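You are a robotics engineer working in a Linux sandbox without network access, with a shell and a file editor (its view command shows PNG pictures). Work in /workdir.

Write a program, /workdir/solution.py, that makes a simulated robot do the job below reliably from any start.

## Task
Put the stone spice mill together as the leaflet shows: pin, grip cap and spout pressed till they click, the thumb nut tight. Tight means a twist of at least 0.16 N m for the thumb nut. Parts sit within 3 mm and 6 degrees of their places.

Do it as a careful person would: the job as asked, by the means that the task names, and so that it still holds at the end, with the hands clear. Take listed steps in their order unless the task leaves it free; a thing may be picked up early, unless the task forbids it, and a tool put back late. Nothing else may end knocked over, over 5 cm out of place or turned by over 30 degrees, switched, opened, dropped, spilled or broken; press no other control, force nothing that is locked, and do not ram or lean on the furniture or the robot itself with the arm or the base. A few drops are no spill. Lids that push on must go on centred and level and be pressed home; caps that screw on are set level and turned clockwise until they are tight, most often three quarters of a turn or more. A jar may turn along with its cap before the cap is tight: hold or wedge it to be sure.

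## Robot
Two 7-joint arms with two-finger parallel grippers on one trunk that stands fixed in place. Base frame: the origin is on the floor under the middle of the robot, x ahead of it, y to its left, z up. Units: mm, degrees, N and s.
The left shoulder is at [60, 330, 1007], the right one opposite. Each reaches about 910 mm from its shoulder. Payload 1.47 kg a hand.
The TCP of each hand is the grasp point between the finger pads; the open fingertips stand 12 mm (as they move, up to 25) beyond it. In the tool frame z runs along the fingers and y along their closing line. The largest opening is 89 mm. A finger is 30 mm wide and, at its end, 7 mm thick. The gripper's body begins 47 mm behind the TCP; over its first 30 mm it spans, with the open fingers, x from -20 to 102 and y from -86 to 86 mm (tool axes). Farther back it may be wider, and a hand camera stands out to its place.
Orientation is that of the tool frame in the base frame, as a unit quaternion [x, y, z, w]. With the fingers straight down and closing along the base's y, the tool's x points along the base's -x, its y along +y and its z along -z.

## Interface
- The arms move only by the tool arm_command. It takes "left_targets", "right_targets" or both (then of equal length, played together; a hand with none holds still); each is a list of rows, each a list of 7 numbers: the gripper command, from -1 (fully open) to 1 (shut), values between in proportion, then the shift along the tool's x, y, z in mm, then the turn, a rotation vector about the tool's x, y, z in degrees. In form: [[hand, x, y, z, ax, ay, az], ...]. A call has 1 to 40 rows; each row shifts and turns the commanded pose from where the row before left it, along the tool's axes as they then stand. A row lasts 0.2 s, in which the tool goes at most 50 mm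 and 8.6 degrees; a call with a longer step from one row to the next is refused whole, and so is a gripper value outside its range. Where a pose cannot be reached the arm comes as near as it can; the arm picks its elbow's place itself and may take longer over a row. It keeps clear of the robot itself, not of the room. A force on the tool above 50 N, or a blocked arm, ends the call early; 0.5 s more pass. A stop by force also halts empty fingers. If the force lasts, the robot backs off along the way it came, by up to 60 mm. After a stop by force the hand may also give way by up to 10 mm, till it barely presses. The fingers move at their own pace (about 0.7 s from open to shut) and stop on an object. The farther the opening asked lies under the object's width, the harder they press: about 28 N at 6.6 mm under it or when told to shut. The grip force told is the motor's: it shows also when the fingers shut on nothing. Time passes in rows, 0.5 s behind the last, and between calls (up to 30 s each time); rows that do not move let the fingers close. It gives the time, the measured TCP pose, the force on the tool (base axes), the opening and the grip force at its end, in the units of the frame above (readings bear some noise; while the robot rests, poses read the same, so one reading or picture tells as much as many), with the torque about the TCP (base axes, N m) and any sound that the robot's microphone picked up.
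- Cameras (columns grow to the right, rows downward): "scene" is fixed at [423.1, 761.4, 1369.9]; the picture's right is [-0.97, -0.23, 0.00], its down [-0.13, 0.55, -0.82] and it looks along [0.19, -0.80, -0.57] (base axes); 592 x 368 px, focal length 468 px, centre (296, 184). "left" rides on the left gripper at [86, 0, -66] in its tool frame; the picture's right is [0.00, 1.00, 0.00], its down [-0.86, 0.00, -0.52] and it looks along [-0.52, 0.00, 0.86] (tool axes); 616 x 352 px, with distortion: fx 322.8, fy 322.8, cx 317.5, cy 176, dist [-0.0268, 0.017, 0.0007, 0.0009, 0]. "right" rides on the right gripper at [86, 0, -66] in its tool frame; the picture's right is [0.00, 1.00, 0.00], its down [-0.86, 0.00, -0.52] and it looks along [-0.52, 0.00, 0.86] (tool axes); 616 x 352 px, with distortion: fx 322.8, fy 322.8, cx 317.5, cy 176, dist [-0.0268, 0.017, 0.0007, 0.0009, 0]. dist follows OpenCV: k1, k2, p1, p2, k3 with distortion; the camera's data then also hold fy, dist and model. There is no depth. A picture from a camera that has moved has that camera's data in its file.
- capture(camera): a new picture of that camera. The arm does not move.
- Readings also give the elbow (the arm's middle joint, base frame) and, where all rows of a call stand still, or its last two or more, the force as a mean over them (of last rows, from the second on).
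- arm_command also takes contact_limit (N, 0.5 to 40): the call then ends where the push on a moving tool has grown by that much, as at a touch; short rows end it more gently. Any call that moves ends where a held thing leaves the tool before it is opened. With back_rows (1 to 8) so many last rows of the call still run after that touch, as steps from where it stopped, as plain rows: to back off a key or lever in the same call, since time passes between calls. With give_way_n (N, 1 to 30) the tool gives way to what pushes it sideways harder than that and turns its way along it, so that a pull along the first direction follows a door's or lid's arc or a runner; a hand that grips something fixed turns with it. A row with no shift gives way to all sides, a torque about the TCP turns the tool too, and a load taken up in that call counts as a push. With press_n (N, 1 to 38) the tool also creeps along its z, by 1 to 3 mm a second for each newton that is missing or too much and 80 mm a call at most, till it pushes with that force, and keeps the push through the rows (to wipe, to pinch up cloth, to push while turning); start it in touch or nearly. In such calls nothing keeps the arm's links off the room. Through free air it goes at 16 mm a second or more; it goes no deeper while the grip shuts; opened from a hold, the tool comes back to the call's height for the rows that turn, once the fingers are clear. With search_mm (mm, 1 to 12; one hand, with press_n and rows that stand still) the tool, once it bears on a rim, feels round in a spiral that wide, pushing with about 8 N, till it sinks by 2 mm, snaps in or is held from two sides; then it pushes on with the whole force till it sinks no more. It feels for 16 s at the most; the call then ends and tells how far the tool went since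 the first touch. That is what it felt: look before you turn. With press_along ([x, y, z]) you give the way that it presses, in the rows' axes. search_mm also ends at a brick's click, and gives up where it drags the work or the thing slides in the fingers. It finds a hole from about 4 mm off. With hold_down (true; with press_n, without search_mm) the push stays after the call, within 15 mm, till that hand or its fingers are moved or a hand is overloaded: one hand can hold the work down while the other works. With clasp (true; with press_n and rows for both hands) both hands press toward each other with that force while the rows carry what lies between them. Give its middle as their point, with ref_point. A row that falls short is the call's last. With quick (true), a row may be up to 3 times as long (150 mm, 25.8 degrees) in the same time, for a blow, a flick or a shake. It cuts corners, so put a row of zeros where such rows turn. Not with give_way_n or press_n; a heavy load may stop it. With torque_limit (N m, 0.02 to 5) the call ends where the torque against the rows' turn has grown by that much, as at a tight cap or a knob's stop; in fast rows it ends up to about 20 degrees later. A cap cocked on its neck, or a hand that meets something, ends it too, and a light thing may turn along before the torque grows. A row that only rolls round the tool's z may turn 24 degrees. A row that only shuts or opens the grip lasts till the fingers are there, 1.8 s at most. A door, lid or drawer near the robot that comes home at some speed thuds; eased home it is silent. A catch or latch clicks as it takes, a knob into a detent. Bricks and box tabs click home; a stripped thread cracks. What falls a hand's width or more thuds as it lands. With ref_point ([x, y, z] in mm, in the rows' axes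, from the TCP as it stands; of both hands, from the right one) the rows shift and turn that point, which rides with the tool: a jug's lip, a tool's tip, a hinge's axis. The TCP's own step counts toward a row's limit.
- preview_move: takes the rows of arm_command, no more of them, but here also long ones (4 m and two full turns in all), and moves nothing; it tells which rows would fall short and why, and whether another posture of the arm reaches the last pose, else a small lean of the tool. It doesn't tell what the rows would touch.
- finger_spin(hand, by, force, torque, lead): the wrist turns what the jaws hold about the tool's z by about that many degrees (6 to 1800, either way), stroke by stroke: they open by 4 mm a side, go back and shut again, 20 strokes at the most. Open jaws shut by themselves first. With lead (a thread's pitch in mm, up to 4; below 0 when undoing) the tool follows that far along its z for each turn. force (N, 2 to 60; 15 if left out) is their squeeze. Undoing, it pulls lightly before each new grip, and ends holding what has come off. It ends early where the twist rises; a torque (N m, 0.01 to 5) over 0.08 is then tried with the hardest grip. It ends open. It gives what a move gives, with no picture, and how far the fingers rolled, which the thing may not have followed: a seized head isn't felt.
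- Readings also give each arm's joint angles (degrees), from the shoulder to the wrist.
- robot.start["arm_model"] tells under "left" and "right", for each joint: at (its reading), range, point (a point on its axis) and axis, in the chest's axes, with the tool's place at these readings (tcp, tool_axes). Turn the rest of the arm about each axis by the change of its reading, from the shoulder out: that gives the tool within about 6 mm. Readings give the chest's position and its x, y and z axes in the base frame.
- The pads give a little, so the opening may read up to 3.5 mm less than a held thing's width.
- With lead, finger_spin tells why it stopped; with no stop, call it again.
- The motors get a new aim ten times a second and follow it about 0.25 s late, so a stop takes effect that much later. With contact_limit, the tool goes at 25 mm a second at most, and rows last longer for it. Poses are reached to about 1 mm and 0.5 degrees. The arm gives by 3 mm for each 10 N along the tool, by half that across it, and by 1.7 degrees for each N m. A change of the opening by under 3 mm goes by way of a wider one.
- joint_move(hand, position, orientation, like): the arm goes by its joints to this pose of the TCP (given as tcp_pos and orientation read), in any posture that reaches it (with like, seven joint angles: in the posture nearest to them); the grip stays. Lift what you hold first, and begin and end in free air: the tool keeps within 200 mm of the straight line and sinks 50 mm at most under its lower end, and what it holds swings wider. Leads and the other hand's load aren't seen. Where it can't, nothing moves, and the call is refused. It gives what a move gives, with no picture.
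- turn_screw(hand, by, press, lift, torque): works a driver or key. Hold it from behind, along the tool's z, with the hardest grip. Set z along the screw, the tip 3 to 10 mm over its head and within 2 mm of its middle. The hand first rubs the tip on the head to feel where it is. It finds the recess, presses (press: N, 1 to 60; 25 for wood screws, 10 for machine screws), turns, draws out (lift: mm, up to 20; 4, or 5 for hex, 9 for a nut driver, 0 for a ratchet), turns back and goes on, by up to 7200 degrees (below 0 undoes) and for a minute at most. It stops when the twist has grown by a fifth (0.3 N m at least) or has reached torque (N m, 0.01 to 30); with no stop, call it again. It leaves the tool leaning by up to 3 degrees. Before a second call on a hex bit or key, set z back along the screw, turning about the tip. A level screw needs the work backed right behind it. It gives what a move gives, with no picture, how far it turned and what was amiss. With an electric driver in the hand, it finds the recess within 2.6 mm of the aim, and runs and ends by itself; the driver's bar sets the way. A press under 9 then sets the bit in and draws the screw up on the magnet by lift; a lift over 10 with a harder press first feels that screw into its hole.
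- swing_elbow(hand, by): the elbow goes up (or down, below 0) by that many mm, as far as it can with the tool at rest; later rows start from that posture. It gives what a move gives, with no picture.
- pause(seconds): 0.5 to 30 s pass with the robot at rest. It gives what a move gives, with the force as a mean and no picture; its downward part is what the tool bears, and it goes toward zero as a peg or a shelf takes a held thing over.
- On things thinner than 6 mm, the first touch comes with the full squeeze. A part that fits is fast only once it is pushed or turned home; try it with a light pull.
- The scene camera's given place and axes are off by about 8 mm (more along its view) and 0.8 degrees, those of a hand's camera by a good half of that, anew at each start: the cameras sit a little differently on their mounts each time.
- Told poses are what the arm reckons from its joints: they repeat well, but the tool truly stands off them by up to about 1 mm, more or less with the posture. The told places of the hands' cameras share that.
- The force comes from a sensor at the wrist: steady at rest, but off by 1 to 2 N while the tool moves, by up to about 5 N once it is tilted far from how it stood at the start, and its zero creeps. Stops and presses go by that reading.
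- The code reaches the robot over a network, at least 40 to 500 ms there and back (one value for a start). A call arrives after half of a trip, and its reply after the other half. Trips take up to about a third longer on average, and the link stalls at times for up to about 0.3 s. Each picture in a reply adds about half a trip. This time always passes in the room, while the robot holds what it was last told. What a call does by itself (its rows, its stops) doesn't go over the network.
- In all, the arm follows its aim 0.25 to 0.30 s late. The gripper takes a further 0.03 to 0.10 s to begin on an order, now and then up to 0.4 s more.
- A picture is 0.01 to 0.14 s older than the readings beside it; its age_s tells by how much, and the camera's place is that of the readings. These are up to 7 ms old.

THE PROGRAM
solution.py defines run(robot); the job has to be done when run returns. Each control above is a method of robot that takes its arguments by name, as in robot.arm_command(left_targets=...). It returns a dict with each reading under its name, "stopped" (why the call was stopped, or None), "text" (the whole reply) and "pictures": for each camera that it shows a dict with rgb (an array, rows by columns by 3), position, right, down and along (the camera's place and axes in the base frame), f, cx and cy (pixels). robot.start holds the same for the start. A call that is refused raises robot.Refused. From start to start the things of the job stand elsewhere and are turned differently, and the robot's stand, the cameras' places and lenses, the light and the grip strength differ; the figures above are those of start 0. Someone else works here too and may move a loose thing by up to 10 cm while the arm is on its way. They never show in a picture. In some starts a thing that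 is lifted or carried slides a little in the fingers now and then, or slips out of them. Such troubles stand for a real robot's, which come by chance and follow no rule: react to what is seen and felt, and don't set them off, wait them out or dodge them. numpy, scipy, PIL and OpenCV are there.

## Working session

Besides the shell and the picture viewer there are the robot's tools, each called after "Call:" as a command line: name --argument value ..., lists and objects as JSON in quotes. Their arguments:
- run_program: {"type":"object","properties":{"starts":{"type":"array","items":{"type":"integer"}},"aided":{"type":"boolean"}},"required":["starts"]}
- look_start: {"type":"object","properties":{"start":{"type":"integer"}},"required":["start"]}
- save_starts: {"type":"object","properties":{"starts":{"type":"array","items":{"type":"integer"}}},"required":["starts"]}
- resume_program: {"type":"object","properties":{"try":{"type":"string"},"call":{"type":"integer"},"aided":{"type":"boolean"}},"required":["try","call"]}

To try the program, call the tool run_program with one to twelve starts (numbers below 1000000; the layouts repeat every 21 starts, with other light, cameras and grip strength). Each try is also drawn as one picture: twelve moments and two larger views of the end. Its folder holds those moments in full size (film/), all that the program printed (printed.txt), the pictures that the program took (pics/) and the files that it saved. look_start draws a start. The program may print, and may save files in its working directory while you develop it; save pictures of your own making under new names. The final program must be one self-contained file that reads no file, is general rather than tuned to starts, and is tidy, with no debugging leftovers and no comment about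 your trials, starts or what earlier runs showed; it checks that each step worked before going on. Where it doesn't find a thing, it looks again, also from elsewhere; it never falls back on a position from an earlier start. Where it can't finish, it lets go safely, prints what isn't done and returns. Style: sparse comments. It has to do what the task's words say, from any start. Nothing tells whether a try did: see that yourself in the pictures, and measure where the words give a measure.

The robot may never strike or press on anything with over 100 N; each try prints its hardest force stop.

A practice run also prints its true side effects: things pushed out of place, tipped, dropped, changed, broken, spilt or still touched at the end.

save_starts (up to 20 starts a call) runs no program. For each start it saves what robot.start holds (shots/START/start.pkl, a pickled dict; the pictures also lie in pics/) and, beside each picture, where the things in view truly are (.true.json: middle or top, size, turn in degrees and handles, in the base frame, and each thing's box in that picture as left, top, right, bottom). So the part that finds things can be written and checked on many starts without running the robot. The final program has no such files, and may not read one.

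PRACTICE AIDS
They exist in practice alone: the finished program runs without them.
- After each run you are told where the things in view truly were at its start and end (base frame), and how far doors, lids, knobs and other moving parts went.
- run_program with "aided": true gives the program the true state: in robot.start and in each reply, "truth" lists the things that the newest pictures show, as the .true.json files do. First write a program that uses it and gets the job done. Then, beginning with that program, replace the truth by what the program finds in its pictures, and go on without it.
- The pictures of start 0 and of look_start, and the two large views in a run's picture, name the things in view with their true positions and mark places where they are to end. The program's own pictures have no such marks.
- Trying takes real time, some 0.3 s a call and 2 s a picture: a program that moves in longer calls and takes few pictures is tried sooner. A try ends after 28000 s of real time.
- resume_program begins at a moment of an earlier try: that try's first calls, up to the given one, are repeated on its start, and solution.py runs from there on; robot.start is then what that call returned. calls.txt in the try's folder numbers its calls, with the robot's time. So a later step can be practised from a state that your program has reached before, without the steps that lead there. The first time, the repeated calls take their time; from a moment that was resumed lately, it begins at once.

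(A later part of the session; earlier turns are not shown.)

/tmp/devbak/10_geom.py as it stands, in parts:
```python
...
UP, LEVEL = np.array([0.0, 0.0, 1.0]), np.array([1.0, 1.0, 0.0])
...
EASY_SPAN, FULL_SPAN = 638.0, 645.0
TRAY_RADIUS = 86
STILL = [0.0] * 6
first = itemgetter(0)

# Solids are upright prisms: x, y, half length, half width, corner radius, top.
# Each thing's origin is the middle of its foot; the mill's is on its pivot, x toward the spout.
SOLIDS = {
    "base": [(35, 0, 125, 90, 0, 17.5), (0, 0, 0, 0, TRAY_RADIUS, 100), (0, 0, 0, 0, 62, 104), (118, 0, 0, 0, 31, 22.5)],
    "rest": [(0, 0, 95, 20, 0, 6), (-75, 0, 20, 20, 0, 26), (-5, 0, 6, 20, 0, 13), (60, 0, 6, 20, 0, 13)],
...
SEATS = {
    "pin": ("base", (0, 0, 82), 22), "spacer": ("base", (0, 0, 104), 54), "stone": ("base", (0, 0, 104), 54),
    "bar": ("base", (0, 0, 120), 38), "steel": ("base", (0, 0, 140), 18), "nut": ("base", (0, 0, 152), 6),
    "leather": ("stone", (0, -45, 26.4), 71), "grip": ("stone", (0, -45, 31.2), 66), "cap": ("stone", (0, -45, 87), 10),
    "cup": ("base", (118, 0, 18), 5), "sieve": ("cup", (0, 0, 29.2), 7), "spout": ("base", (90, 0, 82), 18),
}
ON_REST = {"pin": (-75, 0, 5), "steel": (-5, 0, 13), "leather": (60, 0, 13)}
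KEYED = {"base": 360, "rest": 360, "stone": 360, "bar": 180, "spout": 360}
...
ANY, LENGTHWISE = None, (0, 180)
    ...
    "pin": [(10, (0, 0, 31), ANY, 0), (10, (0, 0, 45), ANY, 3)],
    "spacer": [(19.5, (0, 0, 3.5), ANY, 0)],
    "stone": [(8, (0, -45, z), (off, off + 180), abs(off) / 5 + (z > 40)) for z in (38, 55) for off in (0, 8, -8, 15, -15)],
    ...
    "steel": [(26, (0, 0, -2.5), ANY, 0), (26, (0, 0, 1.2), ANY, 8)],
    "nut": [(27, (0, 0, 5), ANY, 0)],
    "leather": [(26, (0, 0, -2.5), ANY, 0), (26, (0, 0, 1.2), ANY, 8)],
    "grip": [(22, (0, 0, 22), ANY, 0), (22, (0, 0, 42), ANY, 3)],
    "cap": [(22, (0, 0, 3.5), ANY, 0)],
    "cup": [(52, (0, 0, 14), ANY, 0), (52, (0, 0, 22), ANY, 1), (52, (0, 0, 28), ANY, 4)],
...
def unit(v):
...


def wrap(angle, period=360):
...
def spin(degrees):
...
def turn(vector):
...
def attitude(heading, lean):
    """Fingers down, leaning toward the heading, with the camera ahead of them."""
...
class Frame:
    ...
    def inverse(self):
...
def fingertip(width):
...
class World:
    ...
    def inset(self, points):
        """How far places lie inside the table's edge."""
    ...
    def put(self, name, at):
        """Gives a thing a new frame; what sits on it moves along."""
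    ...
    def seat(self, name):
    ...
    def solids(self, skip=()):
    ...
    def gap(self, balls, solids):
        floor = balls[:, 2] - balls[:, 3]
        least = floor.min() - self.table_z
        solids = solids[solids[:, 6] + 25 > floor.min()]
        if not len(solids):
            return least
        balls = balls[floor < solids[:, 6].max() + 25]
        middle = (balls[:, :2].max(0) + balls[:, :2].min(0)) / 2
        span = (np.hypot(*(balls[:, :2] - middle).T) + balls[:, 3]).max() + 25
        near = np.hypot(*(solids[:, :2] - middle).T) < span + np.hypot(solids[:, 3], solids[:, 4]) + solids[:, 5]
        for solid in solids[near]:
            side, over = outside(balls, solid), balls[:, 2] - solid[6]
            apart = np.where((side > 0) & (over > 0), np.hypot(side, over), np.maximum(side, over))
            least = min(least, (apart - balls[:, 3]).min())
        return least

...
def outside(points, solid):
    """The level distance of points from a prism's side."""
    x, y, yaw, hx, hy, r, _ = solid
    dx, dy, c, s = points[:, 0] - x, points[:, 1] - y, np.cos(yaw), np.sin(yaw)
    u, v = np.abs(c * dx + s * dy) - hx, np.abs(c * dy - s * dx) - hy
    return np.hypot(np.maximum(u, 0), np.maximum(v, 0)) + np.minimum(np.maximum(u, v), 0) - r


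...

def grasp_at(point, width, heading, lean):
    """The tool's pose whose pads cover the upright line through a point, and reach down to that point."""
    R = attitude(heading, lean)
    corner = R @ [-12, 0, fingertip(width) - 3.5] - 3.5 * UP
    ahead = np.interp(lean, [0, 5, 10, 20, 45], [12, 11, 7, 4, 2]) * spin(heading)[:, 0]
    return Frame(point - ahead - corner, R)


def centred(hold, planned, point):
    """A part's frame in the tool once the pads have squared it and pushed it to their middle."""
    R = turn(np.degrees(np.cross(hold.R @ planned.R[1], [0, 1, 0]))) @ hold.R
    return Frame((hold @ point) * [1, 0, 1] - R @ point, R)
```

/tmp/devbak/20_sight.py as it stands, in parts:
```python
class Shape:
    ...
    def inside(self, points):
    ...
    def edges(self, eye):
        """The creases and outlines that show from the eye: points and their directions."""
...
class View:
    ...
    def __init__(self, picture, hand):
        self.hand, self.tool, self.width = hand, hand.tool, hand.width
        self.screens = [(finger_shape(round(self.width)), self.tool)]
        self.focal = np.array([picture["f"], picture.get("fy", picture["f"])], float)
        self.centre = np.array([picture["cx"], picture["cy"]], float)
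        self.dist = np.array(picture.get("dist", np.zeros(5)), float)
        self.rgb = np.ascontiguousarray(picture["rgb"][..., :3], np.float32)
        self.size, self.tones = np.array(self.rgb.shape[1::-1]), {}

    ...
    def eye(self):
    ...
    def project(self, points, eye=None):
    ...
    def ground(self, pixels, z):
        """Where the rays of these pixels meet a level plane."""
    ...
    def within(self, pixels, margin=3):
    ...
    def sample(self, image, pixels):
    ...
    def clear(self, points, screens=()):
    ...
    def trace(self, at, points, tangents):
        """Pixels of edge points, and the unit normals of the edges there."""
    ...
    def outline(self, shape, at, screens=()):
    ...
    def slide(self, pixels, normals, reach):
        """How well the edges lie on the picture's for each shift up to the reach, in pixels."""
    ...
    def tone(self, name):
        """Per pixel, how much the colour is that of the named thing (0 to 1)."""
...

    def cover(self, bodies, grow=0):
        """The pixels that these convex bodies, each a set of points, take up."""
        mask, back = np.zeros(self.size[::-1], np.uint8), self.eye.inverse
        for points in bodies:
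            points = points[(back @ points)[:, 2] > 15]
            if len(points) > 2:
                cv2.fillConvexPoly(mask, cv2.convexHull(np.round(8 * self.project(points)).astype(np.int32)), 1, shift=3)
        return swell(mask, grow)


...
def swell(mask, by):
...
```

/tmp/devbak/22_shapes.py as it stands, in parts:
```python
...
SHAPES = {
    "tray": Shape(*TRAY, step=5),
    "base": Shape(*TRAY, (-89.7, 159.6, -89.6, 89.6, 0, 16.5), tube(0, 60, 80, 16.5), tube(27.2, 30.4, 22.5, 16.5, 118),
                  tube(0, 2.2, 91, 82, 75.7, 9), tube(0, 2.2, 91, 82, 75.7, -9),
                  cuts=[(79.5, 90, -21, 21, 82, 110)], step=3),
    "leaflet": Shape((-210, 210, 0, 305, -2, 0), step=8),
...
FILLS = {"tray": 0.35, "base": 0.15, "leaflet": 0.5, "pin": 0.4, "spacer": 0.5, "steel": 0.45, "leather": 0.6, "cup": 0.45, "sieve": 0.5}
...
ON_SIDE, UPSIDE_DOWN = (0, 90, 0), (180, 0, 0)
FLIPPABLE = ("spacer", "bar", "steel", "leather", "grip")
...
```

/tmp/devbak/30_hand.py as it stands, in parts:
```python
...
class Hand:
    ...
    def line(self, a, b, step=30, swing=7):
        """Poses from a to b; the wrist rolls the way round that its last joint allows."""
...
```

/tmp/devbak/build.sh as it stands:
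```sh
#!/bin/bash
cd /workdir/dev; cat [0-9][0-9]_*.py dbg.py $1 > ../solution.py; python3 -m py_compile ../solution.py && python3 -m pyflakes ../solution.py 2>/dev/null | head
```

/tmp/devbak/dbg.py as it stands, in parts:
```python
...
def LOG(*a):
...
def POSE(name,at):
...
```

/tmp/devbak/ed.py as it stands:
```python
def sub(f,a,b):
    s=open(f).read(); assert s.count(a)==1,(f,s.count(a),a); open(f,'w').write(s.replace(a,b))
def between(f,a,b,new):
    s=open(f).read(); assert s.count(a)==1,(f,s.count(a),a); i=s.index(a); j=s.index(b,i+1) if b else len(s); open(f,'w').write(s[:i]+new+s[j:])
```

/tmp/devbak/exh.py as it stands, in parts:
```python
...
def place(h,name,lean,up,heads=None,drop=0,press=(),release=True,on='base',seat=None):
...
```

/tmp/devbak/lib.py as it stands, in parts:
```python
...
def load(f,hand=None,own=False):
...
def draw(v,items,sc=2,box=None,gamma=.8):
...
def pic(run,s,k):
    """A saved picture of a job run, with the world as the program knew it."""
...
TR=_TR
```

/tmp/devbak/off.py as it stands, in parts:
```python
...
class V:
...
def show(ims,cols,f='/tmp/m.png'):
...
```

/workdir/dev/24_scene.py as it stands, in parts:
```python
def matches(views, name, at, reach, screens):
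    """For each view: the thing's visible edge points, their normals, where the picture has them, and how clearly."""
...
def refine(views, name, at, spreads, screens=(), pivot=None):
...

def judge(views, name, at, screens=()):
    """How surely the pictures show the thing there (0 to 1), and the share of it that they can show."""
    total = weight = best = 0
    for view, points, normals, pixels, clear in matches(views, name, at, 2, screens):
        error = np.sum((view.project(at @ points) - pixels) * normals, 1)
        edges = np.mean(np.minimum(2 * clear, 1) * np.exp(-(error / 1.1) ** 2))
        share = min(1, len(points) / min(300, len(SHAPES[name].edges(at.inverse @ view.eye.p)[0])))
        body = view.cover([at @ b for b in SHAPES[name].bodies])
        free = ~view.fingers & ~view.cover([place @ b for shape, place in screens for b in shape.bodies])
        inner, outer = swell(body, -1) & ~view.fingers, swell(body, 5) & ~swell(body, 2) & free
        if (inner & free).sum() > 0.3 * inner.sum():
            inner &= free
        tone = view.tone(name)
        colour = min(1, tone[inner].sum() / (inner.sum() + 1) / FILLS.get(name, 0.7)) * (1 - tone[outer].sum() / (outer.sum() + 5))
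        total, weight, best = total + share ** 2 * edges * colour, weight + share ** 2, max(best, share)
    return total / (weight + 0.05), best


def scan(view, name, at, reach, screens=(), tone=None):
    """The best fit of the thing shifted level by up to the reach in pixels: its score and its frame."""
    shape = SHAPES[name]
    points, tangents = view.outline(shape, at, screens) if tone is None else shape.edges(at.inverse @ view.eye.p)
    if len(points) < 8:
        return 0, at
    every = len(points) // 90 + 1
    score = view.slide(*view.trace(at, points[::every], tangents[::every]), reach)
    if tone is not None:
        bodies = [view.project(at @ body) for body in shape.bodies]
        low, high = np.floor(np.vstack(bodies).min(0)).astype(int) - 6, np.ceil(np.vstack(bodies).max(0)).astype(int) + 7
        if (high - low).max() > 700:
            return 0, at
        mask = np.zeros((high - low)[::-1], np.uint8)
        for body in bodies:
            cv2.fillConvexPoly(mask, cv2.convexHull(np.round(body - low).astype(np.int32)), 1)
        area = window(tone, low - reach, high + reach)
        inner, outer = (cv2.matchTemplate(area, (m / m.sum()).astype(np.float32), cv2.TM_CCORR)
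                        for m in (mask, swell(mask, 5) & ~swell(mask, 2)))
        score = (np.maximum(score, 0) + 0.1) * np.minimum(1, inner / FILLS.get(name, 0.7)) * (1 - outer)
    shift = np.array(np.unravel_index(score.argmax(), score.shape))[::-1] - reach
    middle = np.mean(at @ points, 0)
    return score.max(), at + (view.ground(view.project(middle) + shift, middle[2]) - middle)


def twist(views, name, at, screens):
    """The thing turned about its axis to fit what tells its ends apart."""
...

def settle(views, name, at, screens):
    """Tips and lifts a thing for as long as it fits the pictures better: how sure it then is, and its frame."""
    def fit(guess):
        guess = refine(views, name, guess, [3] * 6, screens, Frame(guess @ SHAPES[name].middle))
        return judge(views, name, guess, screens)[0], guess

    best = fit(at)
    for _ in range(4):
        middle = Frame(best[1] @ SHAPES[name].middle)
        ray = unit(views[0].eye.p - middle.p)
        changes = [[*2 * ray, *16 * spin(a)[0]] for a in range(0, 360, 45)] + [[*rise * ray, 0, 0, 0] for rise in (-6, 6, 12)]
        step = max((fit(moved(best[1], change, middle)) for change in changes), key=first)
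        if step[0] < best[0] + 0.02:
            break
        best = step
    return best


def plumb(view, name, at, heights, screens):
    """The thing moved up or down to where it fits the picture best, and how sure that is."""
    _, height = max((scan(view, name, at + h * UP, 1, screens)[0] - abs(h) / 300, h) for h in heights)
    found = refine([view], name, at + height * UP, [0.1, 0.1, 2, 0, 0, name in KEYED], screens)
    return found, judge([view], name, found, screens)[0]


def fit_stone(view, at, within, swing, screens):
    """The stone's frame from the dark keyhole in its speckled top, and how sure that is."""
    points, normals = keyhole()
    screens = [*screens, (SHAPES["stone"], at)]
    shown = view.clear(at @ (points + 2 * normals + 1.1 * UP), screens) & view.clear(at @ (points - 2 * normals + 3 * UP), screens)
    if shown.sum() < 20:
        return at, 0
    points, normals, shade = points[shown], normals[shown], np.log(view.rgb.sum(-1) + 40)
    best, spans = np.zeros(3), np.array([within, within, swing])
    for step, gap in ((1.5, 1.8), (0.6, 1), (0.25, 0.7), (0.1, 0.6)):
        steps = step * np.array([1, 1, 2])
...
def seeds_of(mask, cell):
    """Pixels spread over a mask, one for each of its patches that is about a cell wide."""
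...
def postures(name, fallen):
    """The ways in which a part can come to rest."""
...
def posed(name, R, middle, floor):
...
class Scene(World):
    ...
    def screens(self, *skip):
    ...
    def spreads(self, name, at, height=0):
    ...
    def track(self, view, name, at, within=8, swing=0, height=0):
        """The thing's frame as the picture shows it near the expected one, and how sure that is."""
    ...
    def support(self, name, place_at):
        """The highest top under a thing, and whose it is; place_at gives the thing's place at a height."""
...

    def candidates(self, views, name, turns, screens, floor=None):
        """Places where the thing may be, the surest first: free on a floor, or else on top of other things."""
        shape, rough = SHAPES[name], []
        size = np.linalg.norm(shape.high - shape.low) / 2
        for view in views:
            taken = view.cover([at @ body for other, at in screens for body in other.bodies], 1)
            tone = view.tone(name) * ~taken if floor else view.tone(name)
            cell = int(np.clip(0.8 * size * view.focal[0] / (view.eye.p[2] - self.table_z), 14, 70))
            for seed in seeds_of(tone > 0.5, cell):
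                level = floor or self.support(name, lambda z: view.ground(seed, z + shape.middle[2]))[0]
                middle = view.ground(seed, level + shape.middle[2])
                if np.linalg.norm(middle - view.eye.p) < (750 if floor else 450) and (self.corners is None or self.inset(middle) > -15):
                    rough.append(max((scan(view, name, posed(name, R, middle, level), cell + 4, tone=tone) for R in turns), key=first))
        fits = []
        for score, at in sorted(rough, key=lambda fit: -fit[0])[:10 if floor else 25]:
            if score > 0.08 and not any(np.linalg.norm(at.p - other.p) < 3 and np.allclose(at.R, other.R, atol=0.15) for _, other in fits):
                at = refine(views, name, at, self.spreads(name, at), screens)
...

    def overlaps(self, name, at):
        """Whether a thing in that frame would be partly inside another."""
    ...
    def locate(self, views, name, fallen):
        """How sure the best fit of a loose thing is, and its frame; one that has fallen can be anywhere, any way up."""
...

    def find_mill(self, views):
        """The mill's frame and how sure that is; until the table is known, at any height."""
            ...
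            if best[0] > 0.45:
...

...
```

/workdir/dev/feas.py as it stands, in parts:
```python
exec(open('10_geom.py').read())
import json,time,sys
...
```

```bash
cd /workdir/dev; export OMP_NUM_THREADS=1; cat > bench.py <<'E'
from lib import *
def episodes(runs=(18,),per=2):
    out=[]
    for run in runs:
      for d in sorted(glob.glob(f'../runs/{run:03d}_start*')):
        s=d.split('start')[1]; seen=Counter()
        for l in open(d+'/log.txt'):
            m=re.match(r'\S+ \S+ p(\d+) checked (\w+)',l)
            if m:
                k,n=int(m[1]),m[2]; V=[pic(run,s,j)[0] for j in (k-1,k,k-2)]; T=[v.truth[n] for v in V if n in v.truth]
                inview=len(T)==3 and all(v.within(v.project(T[-1].mid),15) for v in V)
                key=(n,tuple((T[-1].mid/15).round()) if inview else None); seen[key]+=1
                if seen[key]<=(1 if inview else per): out.append((run,s,k,n,inview))
    return out
def case(run,s,k,n):
    P=[pic(run,s,j) for j in (k-1,k,k-2)]; V=[v for v,_ in P]; W=P[1][1]; TR.clear()
    for v in (V[2],V[0],V[1]): TR.update(v.truth)
    return V,W
def one(e):
    run,s,k,n,inview=e; V,W=case(run,s,k,n); t=time.time(); sure,at=W.locate(V,n,True); T=TR.get(n)
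    d=np.linalg.norm(T.mid-at@SHAPES[n].middle) if T and at else 999
    tt=T and (T.true_tilt or 0); f=(lambda x:min(x,180-x)) if n in FLIPPABLE else (lambda x:x)
    good=d<4 and abs(f(at.tilt)-f(tt))<9
    return (e,sure,good,d,at and round(at.tilt),tt,T and round(T.mid[2]-730),time.time()-t)
if __name__=='__main__':
    from multiprocessing import Pool
    if sys.argv[1]=='list':
        E=episodes([int(a) for a in sys.argv[2:]]); pickle.dump(E,open('/tmp/E.pkl','wb')); print(len(E),sum(e[4] for e in E)); sys.exit()
    E=[e for e in pickle.load(open('/tmp/E.pkl','rb')) if sys.argv[1]=='all' or e[3] in sys.argv[1:]]
    R=Pool(2).map(one,E,1)
    print('GOOD',' '.join(f'{e[3][:3]}{s:.2f}' for e,s,g,*_ in R if g))
    print('ABSENT',' '.join(f'{e[3][:3]}{s:.2f}'+f'({e[1]}/{e[2]})'*int(s>.3) for e,s,g,d,*_ in R if not g and not e[4] and d>15))
    for e,s,g,d,t,tt,z,_ in R:
        if not g and (e[4] or d<=15): print('BAD',*e[:4],f'{s:.2f} d{d:.0f} tilt {t}/{tt} z{z}')
    print('time',np.mean([r[-1] for r in R]).round(1),max(r[-1] for r in R).__round__())
E
time python3 bench.py list 18; time python3 bench.py all
```

```text
80 56
GOOD pin0.61 pin0.46 pin0.43 pin0.42 pin0.63 pin0.41 pin0.43 sto0.42 sto0.44 bar0.72 gri0.69 cap0.75 cup0.63 sie0.62 spo0.73 sto0.48 gri0.54 gri0.49 gri0.71 cap0.76 cap0.71 ste0.64 ste0.62 ste0.63 lea0.66 lea0.78 gri0.67 gri0.68 gri0.74 sie0.66 spo0.75 ste0.62 nut0.65 cup0.62 cup0.45 bar0.72 ste0.57 ste0.59 nut0.65 lea0.56 gri0.64 cup0.51 res0.23 pin0.42 sto0.37 sto0.45 ste0.54 nut0.54 lea0.66 pin0.51
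ABSENT pin0.49(1/13) pin0.25 pin0.56(13/47) ste0.44(16/50) ste0.50(16/61) spa0.53(18/17) spa0.60(18/21) sie0.29 sie0.34(20/135) pin0.37(7/25) spa0.62(7/42) spa0.52(7/52) ste0.35(7/102) ste0.43(7/111) lea0.67(7/236) pin0.39(8/22) pin0.28
BAD 18 13 14 pin 0.61 d130 tilt 90/90 z5
BAD 18 13 39 pin 0.35 d6 tilt 86/90 z5
BAD 18 13 42 pin 0.43 d334 tilt 0/90 z5
BAD 18 15 19 pin 0.67 d95 tilt 90/90 z5
BAD 18 15 54 pin 0.61 d4 tilt 90/90 z5
BAD 18 16 42 steel 0.40 d61 tilt 0/48 z10
BAD 18 20 132 sieve 0.32 d226 tilt 90/40 z22
BAD 18 20 205 sieve 0.47 d5 tilt 0/14 z16
BAD 18 7 33 pin 0.54 d7 tilt 0/180 z38
BAD 18 7 47 spacer 0.54 d216 tilt 90/90 z91
BAD 18 7 105 steel 0.37 d174 tilt 0/157 z12
BAD 18 7 243 leather 0.16 d7 tilt 0/180 z132
BAD 18 8 19 pin 0.32 d13 tilt 90/90 z5
time 8.4 22
real	0m4.173s
user	0m3.607s
sys	0m0.273s

real	5m42.483s
user	11m12.410s
sys	0m0.695s
```

```bash
cd /workdir/dev; export OMP_NUM_THREADS=1; cat > t25.py <<'E'
from bench import *
def crop(run,s,k,n,box=45,sc=3,items=()):
    v,W=pic(run,s,k); T=v.truth.get(n)
    if T is None: return np.zeros((2*box*sc,2*box*sc,3),np.uint8)
    im=draw(v,[v.project(T.mid[None]),*items],sc,box).copy(); cv2.putText(im,f'{s}/{k} {n}',(3,14),0,.5,(0,255,255)); return im
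if __name__=='__main__':
  show([crop(18,*a) for a in ((8,14,'pin'),(8,15,'pin'),(8,19,'pin'),(15,14,'pin'),(15,15,'pin'),(13,38,'pin'),(7,33,'pin'),(7,34,'pin'),(16,41,'steel'),(16,42,'steel'),(7,104,'steel'),(20,131,'sieve'),(20,205,'sieve'),(7,46,'spacer'),(7,243,'leather'))],5)
E
python3 t25.py
```

```text
(no output)
```

View /tmp/m.png

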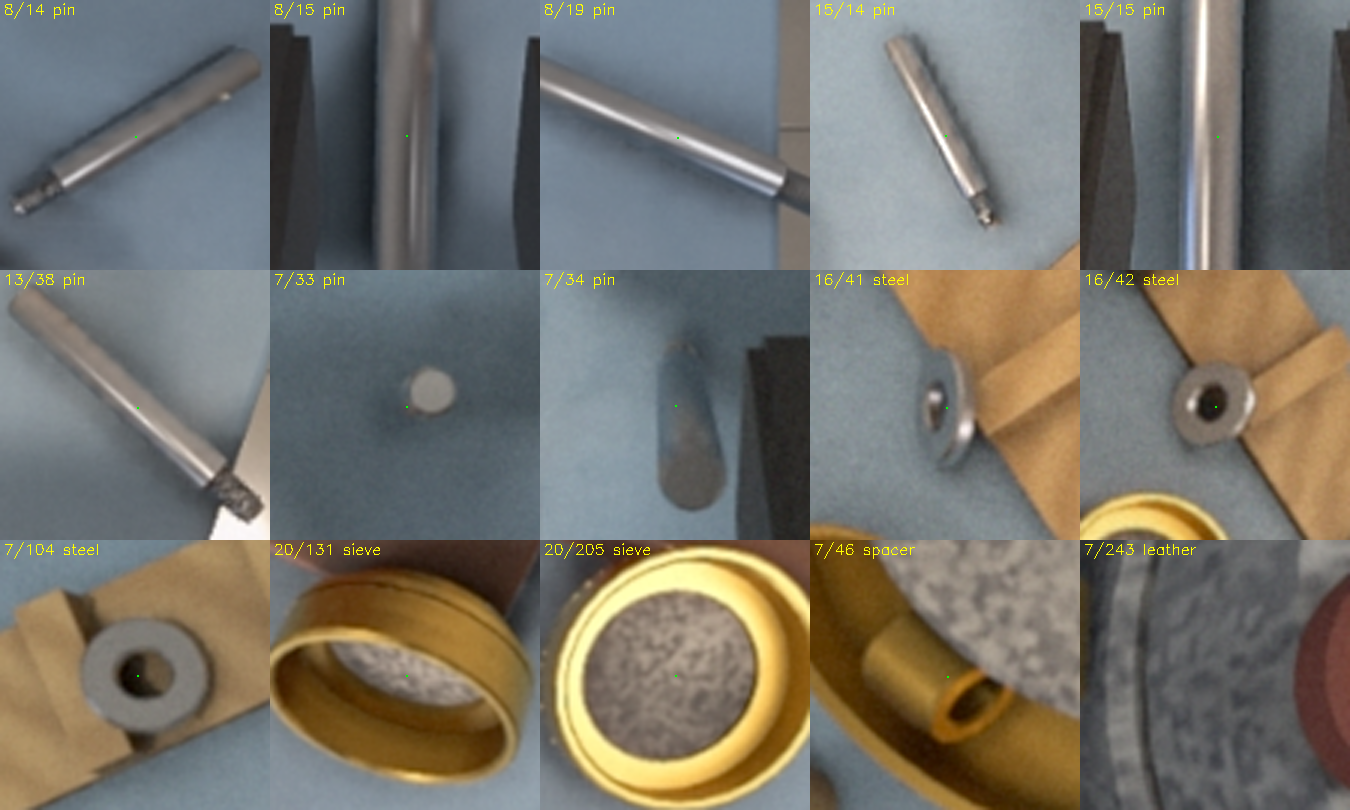

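```bash
cd /workdir/dev; export OMP_NUM_THREADS=1; cat > t26.py <<'E'
from bench import *
def feats(view,name,at,screens,known,lines):
    f=matches([view],name,at,2,screens)
    if not f: return None
    _,points,normals,pixels,clear=f[0]; uv=view.project(at@points)
    err=np.sum((uv-pixels)*normals,1); e=np.minimum(2*clear,1)*np.exp(-(err/1.1)**2)
    share=min(1,len(points)/min(300,len(SHAPES[name].edges(at.inverse@view.eye.p)[0])))
    body=view.cover([at@b for b in SHAPES[name].bodies]); free=~view.fingers&~known
    inner,outer=swell(body,-1)&~view.fingers,swell(body,5)&~swell(body,2)&~view.fingers; tone=view.tone(name)
    g=view.sample(view.grain,pixels); x,y=normals.T; gr=(x*x-y*y)*g[:,0]+2*x*y*g[:,1]
    ex=view.sample(lines,uv)>.5
    return dict(share=share,edges=e.mean(),grain=gr.mean(),grain2=np.mean(gr*np.exp(-(err/1.5)**2)),fill=min(1,tone[inner].sum()/(inner.sum()+1)/FILLS.get(name,.7)),
      ringf=tone[outer&free].sum()/((outer&free).sum()+5),ring=tone[outer].sum()/(outer.sum()+5),novel=(inner&free).sum()/(inner.sum()+1),expl=ex.mean(),own=(e*~ex).mean())
def go(e):
    run,s,k,n,inview=e; V,W=case(run,s,k,n); sc=W.screens(n); T=TR.get(n); turns=postures(n,False)+postures(n,True); out=[]
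    K=[v.cover([p@b for sh,p in sc for b in sh.bodies]) for v in V]; Ls=[]
    for v in V:
        m=np.zeros(v.size[::-1],np.uint8)
        for sh,p in sc:
            pts,tan=v.outline(sh,p,[(a,b) for a,b in sc if a is not sh])
            for q,t in zip(pts,tan):
                a,b=v.project(p@np.array([q-t*sh.step*.6,q+t*sh.step*.6])).round().astype(int); cv2.line(m,tuple(a),tuple(b),1,3)
        Ls.append(m.astype(np.float32))
    for floor in (W.table_z,None):
        for sure,at in W.candidates(V,n,turns,sc,floor):
            if sure>.15 and not W.overlaps(n,at):
                d=np.linalg.norm(T.mid-at@SHAPES[n].middle) if T else 999
                out.append(dict(e=e,sure=sure,d=d,floor=floor,tilt=at.tilt,tt=T and (T.true_tilt or 0),F=[feats(v,n,at,sc,K[i],Ls[i]) for i,v in enumerate(V)]))
    return out
if __name__=='__main__':
    from multiprocessing import Pool
    E=[e for e in pickle.load(open('/tmp/E.pkl','rb')) if e[3] not in('rest',)]
    seen=Counter(); E2=[]
    for e in E:
        seen[e[1],e[3]]+=1
        if seen[e[1],e[3]]<=(3 if e[3] in('pin','spacer','steel','sieve') else 1): E2.append(e)
    print(len(E2)); pickle.dump(sum(Pool(2).map(go,E2,1),[]),open('/tmp/C.pkl','wb'))
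E
time python3 t26.py; cat > t27.py <<'E'
import pickle,numpy as np
C=pickle.load(open('/tmp/C.pkl','rb'))
def sc(c,f,need=0.05,idx=(0,1,2)):
    F=[c['F'][i] for i in idx if c['F'][i]]; w=np.array([x['share']**2 for x in F]); return sum(a*f(x) for a,x in zip(w,F))/max(w.sum()+.05,need)
S={'old':lambda x:x['edges']*x['fill']*(1-x['ringf']),'ring':lambda x:x['edges']*x['fill']*(1-x['ring']),'own':lambda x:x['own']*x['fill']*(1-x['ring']),
   'grain':lambda x:x['grain2']*x['fill']*(1-x['ring']),'ringnovel':lambda x:x['edges']*x['fill']*(1-x['ring'])*(.7+.3*x['novel']),
   'mix':lambda x:x['edges']*x['fill']*(1-(x['ringf'] if x['novel']>.5 else x['ring'])),'mixg':lambda x:x['grain2']*x['fill']*(1-(x['ringf'] if x['novel']>.5 else x['ring']))}
for idx,need in (((2,),.05),((0,1,2),.05),((0,1,2),2)):
  print(idx,need)
  for k,f in S.items():
    T={};N={}
    for c in C:
        D=T if c['d']<4 and c['e'][4] else N if c['d']>25 else None
        if D is not None: D[c['e']]=max(D.get(c['e'],0),sc(c,f,need,idx))
    t=np.array(list(T.values())); top=sorted(N.items(),key=lambda x:-x[1])
    print(f' {k:10s} true p5/p25/p50',np.percentile(t,[5,25,50]).round(2),'false',' '.join(f'{e[3][:3]}{v:.2f}' for e,v in top[:8]),'beaten',sum(N.get(e,0)>v for e,v in T.items()),len(T))
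E
python3 t27.py
```

```text
59
(2,) 0.05
 old        true p5/p25/p50 [0.31 0.51 0.59] false spa0.70 pin0.70 pin0.67 spa0.64 sie0.62 pin0.62 spa0.60 ste0.53 beaten 5 33
 ring       true p5/p25/p50 [0.31 0.51 0.59] false spa0.58 sie0.56 pin0.50 spa0.45 sto0.41 pin0.41 sto0.38 sto0.37 beaten 2 33
 own        true p5/p25/p50 [0.31 0.51 0.58] false pin0.41 pin0.34 pin0.33 spa0.31 ste0.28 cup0.26 spa0.26 pin0.26 beaten 1 33
 grain      true p5/p25/p50 [0.24 0.51 0.61] false sie0.66 pin0.43 sto0.40 pin0.40 cup0.39 pin0.38 pin0.37 sto0.36 beaten 2 33
 ringnovel  true p5/p25/p50 [0.3  0.51 0.59] false pin0.41 spa0.40 sie0.39 pin0.35 pin0.34 pin0.33 cup0.32 spa0.31 beaten 1 33
 mix        true p5/p25/p50 [0.31 0.51 0.59] false spa0.58 sie0.56 pin0.52 pin0.50 spa0.45 pin0.43 sto0.41 pin0.41 beaten 3 33
 mixg       true p5/p25/p50 [0.24 0.51 0.61] false sie0.66 pin0.61 pin0.48 pin0.43 cup0.41 sto0.40 pin0.40 pin0.38 beaten 3 33
(0, 1, 2) 0.05
 old        true p5/p25/p50 [0.36 0.53 0.62] false pin0.67 pin0.66 pin0.61 spa0.60 spa0.54 ste0.52 spa0.52 ste0.50 beaten 5 33
 ring       true p5/p25/p50 [0.38 0.51 0.62] false pin0.47 spa0.42 pin0.41 spa0.40 ste0.36 ste0.35 pin0.35 pin0.34 beaten 1 33
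 own        true p5/p25/p50 [0.36 0.51 0.62] false pin0.41 pin0.34 pin0.33 pin0.32 pin0.28 spa0.28 ste0.26 pin0.25 beaten 1 33
 grain      true p5/p25/p50 [0.37 0.53 0.61] false pin0.44 pin0.42 pin0.41 pin0.39 pin0.38 pin0.35 spa0.33 pin0.31 beaten 1 33
 ringnovel  true p5/p25/p50 [0.33 0.51 0.62] false pin0.41 pin0.34 pin0.33 pin0.33 pin0.32 spa0.30 pin0.29 spa0.28 beaten 1 33
 mix        true p5/p25/p50 [0.38 0.53 0.62] false pin0.47 pin0.43 spa0.42 pin0.41 spa0.40 ste0.36 pin0.35 ste0.35 beaten 1 33
 mixg       true p5/p25/p50 [0.37 0.53 0.65] false pin0.48 pin0.42 pin0.41 pin0.41 pin0.38 pin0.35 pin0.33 spa0.33 beaten 1 33
(0, 1, 2) 2
 old        true p5/p25/p50 [0.36 0.51 0.62] false ste0.52 spa0.44 ste0.41 spa0.41 ste0.40 ste0.38 ste0.37 ste0.37 beaten 0 33
 ring       true p5/p25/p50 [0.36 0.51 0.62] false ste0.35 spa0.31 spa0.31 sto0.30 ste0.28 sto0.26 cup0.25 cup0.24 beaten 0 33
 own        true p5/p25/p50 [0.34 0.51 0.62] false pin0.23 ste0.22 ste0.22 nut0.21 pin0.21 pin0.21 spa0.20 pin0.18 beaten 0 33
 grain      true p5/p25/p50 [0.37 0.46 0.61] false pin0.28 ste0.25 spa0.24 cup0.24 pin0.24 sto0.22 sto0.22 sie0.21 beaten 0 33
 ringnovel  true p5/p25/p50 [0.31 0.51 0.62] false ste0.24 pin0.23 spa0.23 nut0.22 spa0.22 cup0.21 sto0.21 pin0.21 beaten 0 33
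 mix        true p5/p25/p50 [0.36 0.51 0.62] false ste0.35 spa0.31 spa0.31 sto0.30 ste0.28 sto0.26 cup0.25 spa0.25 beaten 0 33
 mixg       true p5/p25/p50 [0.37 0.46 0.65] false pin0.28 pin0.26 ste0.25 spa0.24 cup0.24 pin0.24 sto0.22 sto0.22 beaten 0 33
real	4m32.628s
user	8m44.190s
sys	0m1.010s
```

```bash
cd /workdir/runs; for s in 19 18 20; do echo == $s; grep -B2 -A0 "##  shut" 018_start$s/trace.txt | grep -A2 "w40.0\|w35.0" | grep -v "^--" | sed 's/  */ /g; s/\[ /[/g; s/ g[0-9.]* q\[[^]]*\].*//; s/{.*}//; s/miss[0-9.]*//; s/T\[[^]]*\]//' | grep -v "^##" | sed -n '3,14p' | cut -c1-100; done; grep -n "stopped in\|50 N" 018_start18/trace.txt | grep -m2 "50 N" | cut -c1-330;  grep -m1 -B3 "50 N" 018_start20/trace.txt | sed 's/  */ /g' | cut -c1-260
```

```text
== 19
== 18
#200 600.1 r n10  p[754.2 -175.7 757. ] hd15 ln14  F[-1.3 -1.3 -0.4]  w40.0
#201 602.0 r n3  p[755.4 -175.3 761. ] hd15 ln15  F[-1.6 -1.4 4. ]  w0.0
#240 684.0 r n10  p[759.8 -169.3 756.8] hd15 ln14  F[-1.7 -1.3 1.6]  w40.0
#241 685.6 r n3  p[761.5 -167.3 761.2] hd15 ln14  F[-1.9 0.1 6.2]  w0.0
#253 710.6 r n10  p[763. -175.1 756.8] hd15 ln14  F[-2.5 -1.4 1.7]  w40.0
#254 712.5 r n3  p[765.1 -176.5 760.9] hd15 ln14  F[-0.9 -2.7 5.7]  w0.0
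#266 739.0 r n10  p[762.4 -167.2 757. ] hd15 ln14  F[-1.3 -1.4 1.4]  w40.0
#267 740.9 r n3  p[763.1 -167.6 761.1] hd15 ln14  F[-3.2 -2.2 7. ]  w0.0
#383 1056.1 r n9  p[709.6 -285.9 766.7] hd9 ln28  F[-2.5 -1.5 -1.5]  w40.0
#384 1057.5 r n3  p[709.4 -285.8 767.9] hd9 ln28  F[-2.2 -1.5 -1.5]  w26.0
#398 1082.6 r n10  p[630.8 -279.5 757.7] hd-0 ln21  F[-3.4 -1.6 2.4]  w40.0
#399 1084.1 r n3  p[631.7 -279.2 759.7] hd-0 ln21  F[-3.2 -1.1 4.9]  w24.8
== 20
276:#228 657.2 r n3 {} p[ 762.7 -176.9  761.1] hd15 ln14 miss5.9 F[-1.6 -0.9 -0.1] T[ 0.22 -0.2   0.07] w0.0 g22.7 q[12, 54, 0, 74, 1, 37, -4] ['stops so far: 1, the hardest at 50 N', 'stopped in row 2 (right hand): the force on the tool passed its limit at 50 N (the readings are from after the']
279:#229 659.9 r n10 {} p[ 762.9 -176.9  850.6] hd15 ln14 miss0.5 F[-1.2 -1.1 -1.1] T[ 0.19 -0.2   0.07] w0.0 g22.6 q[12, 46, 0, 73, 1, 46, -3] ['stops so far: 1, the hardest at 50 N']
#179 518.7 r n12 {} p[ 665.6 -186.1 779.9] hd15 ln14 miss1.0 F[0.1 0.1 0. ] T[-0.02 0.03 0. ] w39.5 g0.0 q[38, 39, -27, 104, 34, 30, -24] []
## pick steel [0.9 0.9 0. ] 0.0 0.54 true[-0.6 -0.7 -0.4]
#181 521.4 r n9 {'contact_limit': 5} p[ 666.7 -184.4 756.7] hd15 ln14 miss1.5 F[-0.2 -0.1 0.5] T[-0.04 0.04 0. ] w39.5 g0.5 q[37, 42, -25, 103, 35, 28, -25] []
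#182 522.6 r n3 {} p[ 668.4 -184.1 760.8] hd15 ln14 miss5.3 F[-0.1 0.5 1. ] T[-0.02 0.07 0. ] w0.0 g17.0 q[37, 42, -25, 103, 35, 28, -25] ['stops so far: 1, the hardest at 50 N', 'stopped in row 1 (right hand): the force on the tool passed its limit at 50 N (t
```

```bash
cd /workdir/dev; export OMP_NUM_THREADS=1; cat > e1.py <<'E'
from ed import *
f='10_geom.py'
sub(f,'TRAY_RADIUS = 86\n','')
sub(f,'''# Solids are upright prisms: x, y, half length, half width, corner radius, top.''','''# Solids are upright prisms: x, y, half length, half width, corner radius (below 0: a thin ring), top.''')
sub(f,'(0, 0, 0, 0, TRAY_RADIUS, 100), (0, 0, 0, 0, 62, 104)','(0, 0, 0, 0, 86, 82), (0, 0, 0, 0, -84.2, 100), (0, 0, 0, 0, 62, 104)')
sub(f,'np.hypot(solids[:, 3], solids[:, 4]) + solids[:, 5]','np.hypot(solids[:, 3], solids[:, 4]) + abs(solids[:, 5])')
sub(f,'''    return np.hypot(np.maximum(u, 0), np.maximum(v, 0)) + np.minimum(np.maximum(u, v), 0) - r
''','''    apart = np.hypot(np.maximum(u, 0), np.maximum(v, 0)) + np.minimum(np.maximum(u, v), 0) - abs(r)
    return apart if r >= 0 else abs(apart) - 1.8
''')
sub(f,'''    "spacer": [(19.5, (0, 0, 3.5), ANY, 0)],''','''    "spacer": [(19.5, (0, 0, 3.5), ANY, 0), (19.5, (0, 0, 9), ANY, 8)],''')
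sub(f,'''[(27, (0, 0, 5), ANY, 0)],''','''[(27, (0, 0, 5), ANY, 0), (27, (0, 0, 10), ANY, 8)],''')
sub(f,'''[(22, (0, 0, 3.5), ANY, 0)],''','''[(22, (0, 0, 3.5), ANY, 0), (22, (0, 0, 8), ANY, 8)],''')
between(f,'def grasp_at(','def centred','''def grasp_at(point, width, heading, lean, shallow=False):
    """The tool's pose whose pads cover the upright line through a point, and reach down to that point."""
    R = attitude(heading, lean)
    corner = R @ [-12, 0, fingertip(width) - 3.5] - 3.5 * UP
    ahead = np.interp(lean, [0, 5, 10, 20, 45], [12, 3, 1.5, 1, 1] if shallow else [12, 11, 7, 4, 2])
    if lean < 0:
        corner, ahead = corner + 24 * R[:, 0], -np.interp(-lean, [0, 5, 10, 20, 45], [12, 11, 7, 4, 2])
    return Frame(point - ahead * spin(heading)[:, 0] - corner, R)


''')
f='24_scene.py'
between(f,'def judge(','def scan(','''def judge(views, name, at, screens=(), wary=False):
    """How surely the pictures show the thing there (0 to 1), and the share of it that they can show.

    Where it is wary, the thing has to show in two views, and to stand out from the things that are known.
    """
    total = weight = best = 0
    for view, points, normals, pixels, clear in matches(views, name, at, 2, screens):
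        error = np.sum((view.project(at @ points) - pixels) * normals, 1)
        edges = np.mean(np.minimum(2 * clear, 1) * np.exp(-(error / 1.1) ** 2))
        share = min(1, len(points) / min(300, len(SHAPES[name].edges(at.inverse @ view.eye.p)[0])))
        body = view.cover([at @ b for b in SHAPES[name].bodies])
        free = ~view.taken(screens)
        inner, outer = swell(body, -1) & ~view.fingers, swell(body, 5) & ~swell(body, 2) & ~view.fingers & (free | wary)
        novel = (inner & free).sum() / (inner.sum() + 1)
        if novel > 0.3:
            inner &= free
        tone = view.tone(name)
        colour = min(1, tone[inner].sum() / (inner.sum() + 1) / FILLS.get(name, 0.7)) * (1 - tone[outer].sum() / (outer.sum() + 5))
        total += share ** 2 * edges * colour * (1 - 0.3 * wary * (1 - novel))
        weight, best = weight + share ** 2, max(best, share)
    return total / max(weight + 0.05, wary * min(len(views), 2)), best


''')
between(f,'def settle(','def plumb(','''def settle(views, name, at, screens):
    """The best fit of a thing that leans on something, near a rough one: how sure that is, and its frame."""
    shape, fits = SHAPES[name], []
    view = max(views, key=lambda view: judge([view], name, at, screens, True)[0])
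    tips = [np.eye(3)] + [turn(tilt * spin(a)[0]) for tilt in (16, 32, 48) for a in range(0, 360, 30)]
    turns = [tip @ at.R @ turn(side) for tip in tips for side in ((0, 0, 0), UPSIDE_DOWN)[:2 - (name in FLIPPABLE)]]
    rough = [scan(view, name, Frame(at @ shape.middle - R @ shape.middle, R), 12, tone=view.tone(name)) for R in turns]
    for _, guess in sorted(rough, key=lambda fit: -fit[0])[:8]:
        outlines = [(other, other.outline(shape, guess, screens)) for other in views if other is not view]
        ray = unit(view.eye.p - guess @ shape.middle)
        guess = max((guess + far * ray for far in range(-24, 25, 2)), key=lambda frame: sum(
            other.slide(*other.trace(frame, points[::3], tangents[::3]), 1).max() for other, (points, tangents) in outlines if len(points)))
        guess = refine(views, name, guess, [3] * 6, screens, Frame(guess @ shape.middle))
        fits.append((judge(views, name, guess, screens, True)[0], guess))
    return max(fits, key=first)


def thread_end(views, at):
    """A lying pin, shifted and turned end for end so that its shank is smooth and its thread mottled."""
    heights, roughness = np.arange(-30, 106.5), 0
    for view in views:
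        points = at @ [[0, 0, z] for z in heights] + np.arange(-2.5, 2.6)[:, None, None] * unit(np.cross(at.R[:, 2], UP))
        shade = np.log(view.sample(view.rgb, view.project(points)) + 25)
        steps = np.linalg.norm(np.gradient(shade, axis=1), axis=-1).mean(0)
        roughness = roughness + np.minimum(steps, 0.2) * view.clear(points[2])
    fits = []
    for profile, end in ((roughness, at), (roughness[::-1], at @ Frame([0, 0, 76], turn(UPSIDE_DOWN)))):
        for shift in range(-20, 21):
            part = profile[shift + 28:]
            score = part[1:4].mean() + part[63:66].mean() + 2 * part[66:78].mean() - 4 * part[6:61].mean()
            fits.append((score, end @ Frame([0, 0, shift])))
    return max(fits, key=first)[1]


''')
between(f,'    def candidates(','    def find_mill','''    def candidates(self, views, name, turns, screens, floor=None, near=None, wary=False):
        """Places where the thing may be, the surest first: free on a floor, or else on top of other things."""
        shape, rough = SHAPES[name], []
        size = np.linalg.norm(shape.high - shape.low) / 2
        for view in views:
            tone = view.tone(name) * ~swell(view.taken(screens), 1) if floor else view.tone(name)
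            cell = int(np.clip(0.8 * size * view.focal[0] / (view.eye.p[2] - self.table_z), 14, 70))
            for seed in seeds_of(tone > 0.5, cell):
                level = floor or self.support(name, lambda z: view.ground(seed, z + shape.middle[2]))[0]
                middle = view.ground(seed, level + shape.middle[2])
                if near is not None and np.linalg.norm((middle - near)[:2]) > size + 50:
                    continue
                if np.linalg.norm(middle - view.eye.p) < (750 if floor else 450) and (self.corners is None or self.inset(middle) > -15):
                    rough.append(max((scan(view, name, posed(name, R, middle, level), cell + 4, tone=tone) for R in turns), key=first))
        fits = []
        for score, at in sorted(rough, key=lambda fit: -fit[0])[:10 if floor else 25]:
            if score > 0.08 and not any(np.linalg.norm(at.p - other.p) < 3 and np.allclose(at.R, other.R, atol=0.15) for _, other in fits):
                at = refine(views, name, at, self.spreads(name, at), screens)
                fits.append((judge(views, name, at, screens, wary)[0], at))
        return sorted(fits, key=lambda fit: -fit[0])

    def overlaps(self, name, at):
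        """Whether a thing in that frame would be partly inside another, or inside the table."""
        shape = SHAPES[name]
        points = at @ (shape.middle + 0.7 * (shape.points - shape.middle))
        sunk = (at @ shape.points)[:, 2].min() < self.table_z - 2.5
        return sunk or any(other.inside(place.inverse @ points).mean() > 0.06 for other, place in self.screens(name))

    def distinct(self, name, fits):
        """The possible ones of these fits, the surest first, one for each place."""
        kept, middle = [], SHAPES[name].middle
        for sure, at in sorted(fits, key=lambda fit: -fit[0]):
            if all(np.linalg.norm((at @ middle - other @ middle)[:2]) > 20 for _, other in kept) and not self.overlaps(name, at):
                kept.append((sure, at))
        return kept

    def locate(self, views, name, fallen=False, near=None):
        """Where a loose thing may be, and how sure that is; one that has fallen can be anywhere, any way up."""
        screens, fits = self.screens(name), []
        homes = [(2, self.things["rest"] @ Frame(ON_REST[name]))] if name in ON_REST and "rest" in self.things else []
        if fallen and name in SEATS and self.seat(name):
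            homes.append((1.2, self.seat(name)))
        for (weight, home), view in product(homes, views):
            at = refine(views, name, self.track(view, name, home)[0], self.spreads(name, home), screens)
            if np.linalg.norm(home.p - at.p) < 3 * weight:
                fits.append((min(weight, 1.2 if fallen else 2) * judge(views, name, at, screens)[0], at))
        turns = postures(name, False) + postures(name, True) * fallen
        for floor in (self.table_z, None)[:1 + fallen]:
            if max(map(first, fits), default=0) < 0.5:
                fits += self.candidates(views, name, turns, screens, floor, near, fallen)
        if near is not None and name in SEATS and name != "stone" and max(map(first, fits), default=0) < 0.62:
            fits += [(sure - 0.06, at) for sure, at in (settle(views, name, at, screens) for _, at in self.distinct(name, fits)[:3])]
        return self.distinct(name, fits)

    def note(self, views, name, at):
        """Enters a thing that was found, the plainest way up that it can be described."""
        if name in FLIPPABLE and at.tilt > 90:
            at = at @ Frame([0, 0, SHAPES[name].high[2]], turn(UPSIDE_DOWN))
        if at.tilt < 6:
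            at = Frame(at.p, spin(at.yaw))
            if KEYED.get(name) == 360:
                at = twist(views, name, at, self.screens(name))
        elif name == "pin":
            at = thread_end(views, at)
        self.put(name, at)
        self.carriers[name] = self.support(name, lambda z: at.p)[1] if at.tilt < 6 and at.p[2] > self.table_z + 3 else None

    def find(self, views, name, least=0.28):
        for sure, at in self.locate(views, name)[:1]:
            LOG("find", name, round(sure, 2), at.p.round(1), POSE(name, at))
            if sure > least:
                self.note(views, name, at)

''')
f='20_sight.py'
sub(f,'''    def cover(self, bodies''','''    def taken(self, screens):
        """The pixels that these placed shapes take up."""
        key = tuple(screens)
        if self.last_taken[0] != key:
            self.last_taken = key, self.cover([at @ body for shape, at in screens for body in shape.bodies])
        return self.last_taken[1]

    def cover(self, bodies''')
sub(f,'self.size, self.tones = np.array(self.rgb.shape[1::-1]), {}','self.size, self.tones, self.last_taken = np.array(self.rgb.shape[1::-1]), {}, (None, None)')
sub('bench.py','sure,at=W.locate(V,n,True); T=TR.get(n)','T=TR.get(n); sure,at=(W.locate(V,n,True,T.mid+[8,8,0] if inview else V[0].tool.p/2+V[1].tool.p/2+70*spin(V[0].tool.heading)[:,0]) or [(0,None)])[0]\n    if at: W.note(V,n,at); at=W.things[n]')
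sub('bench.py',"    return (e,sure","    if n=='pin' and good and at.tilt>45: good=abs(wrap(np.degrees(np.arctan2(*at.R[1::-1,2]))-pin_dir(V)))<20\n    return (e,sure")
sub('bench.py','def one(e):','def pin_dir(V):\n    return next(t for v in V for t in v.o["truth"] if t["name"]=="pivot pin").get("axis",0)\ndef one(e):')
E
python3 e1.py; ./build.sh; python3 - <<'E'
from bench import *
for s,k in ((8,14),(15,14),(13,38)):
    v,W=pic(18,s,k); print([t for t in v.o['truth'] if t['name']=='pivot pin'])
E
```

```text
[{'name': 'pivot pin', 'centre': [738.0, -193.0, 735.0], 'size': [10.0, 10.0, 76.0], 'yaw': -139.0, 'tilt': 90, 'foot_top_z': [728.0, 742.0]}]
[{'name': 'pivot pin', 'centre': [539.0, -122.0, 735.0], 'size': [10.0, 10.0, 76.0], 'yaw': 121.0, 'tilt': 90, 'foot_top_z': [728.0, 742.0]}]
[{'name': 'pivot pin', 'centre': [574.0, -253.0, 735.0], 'size': [10.0, 10.0, 76.0], 'yaw': 156.0, 'tilt': 90, 'foot_top_z': [728.0, 742.0]}]
```

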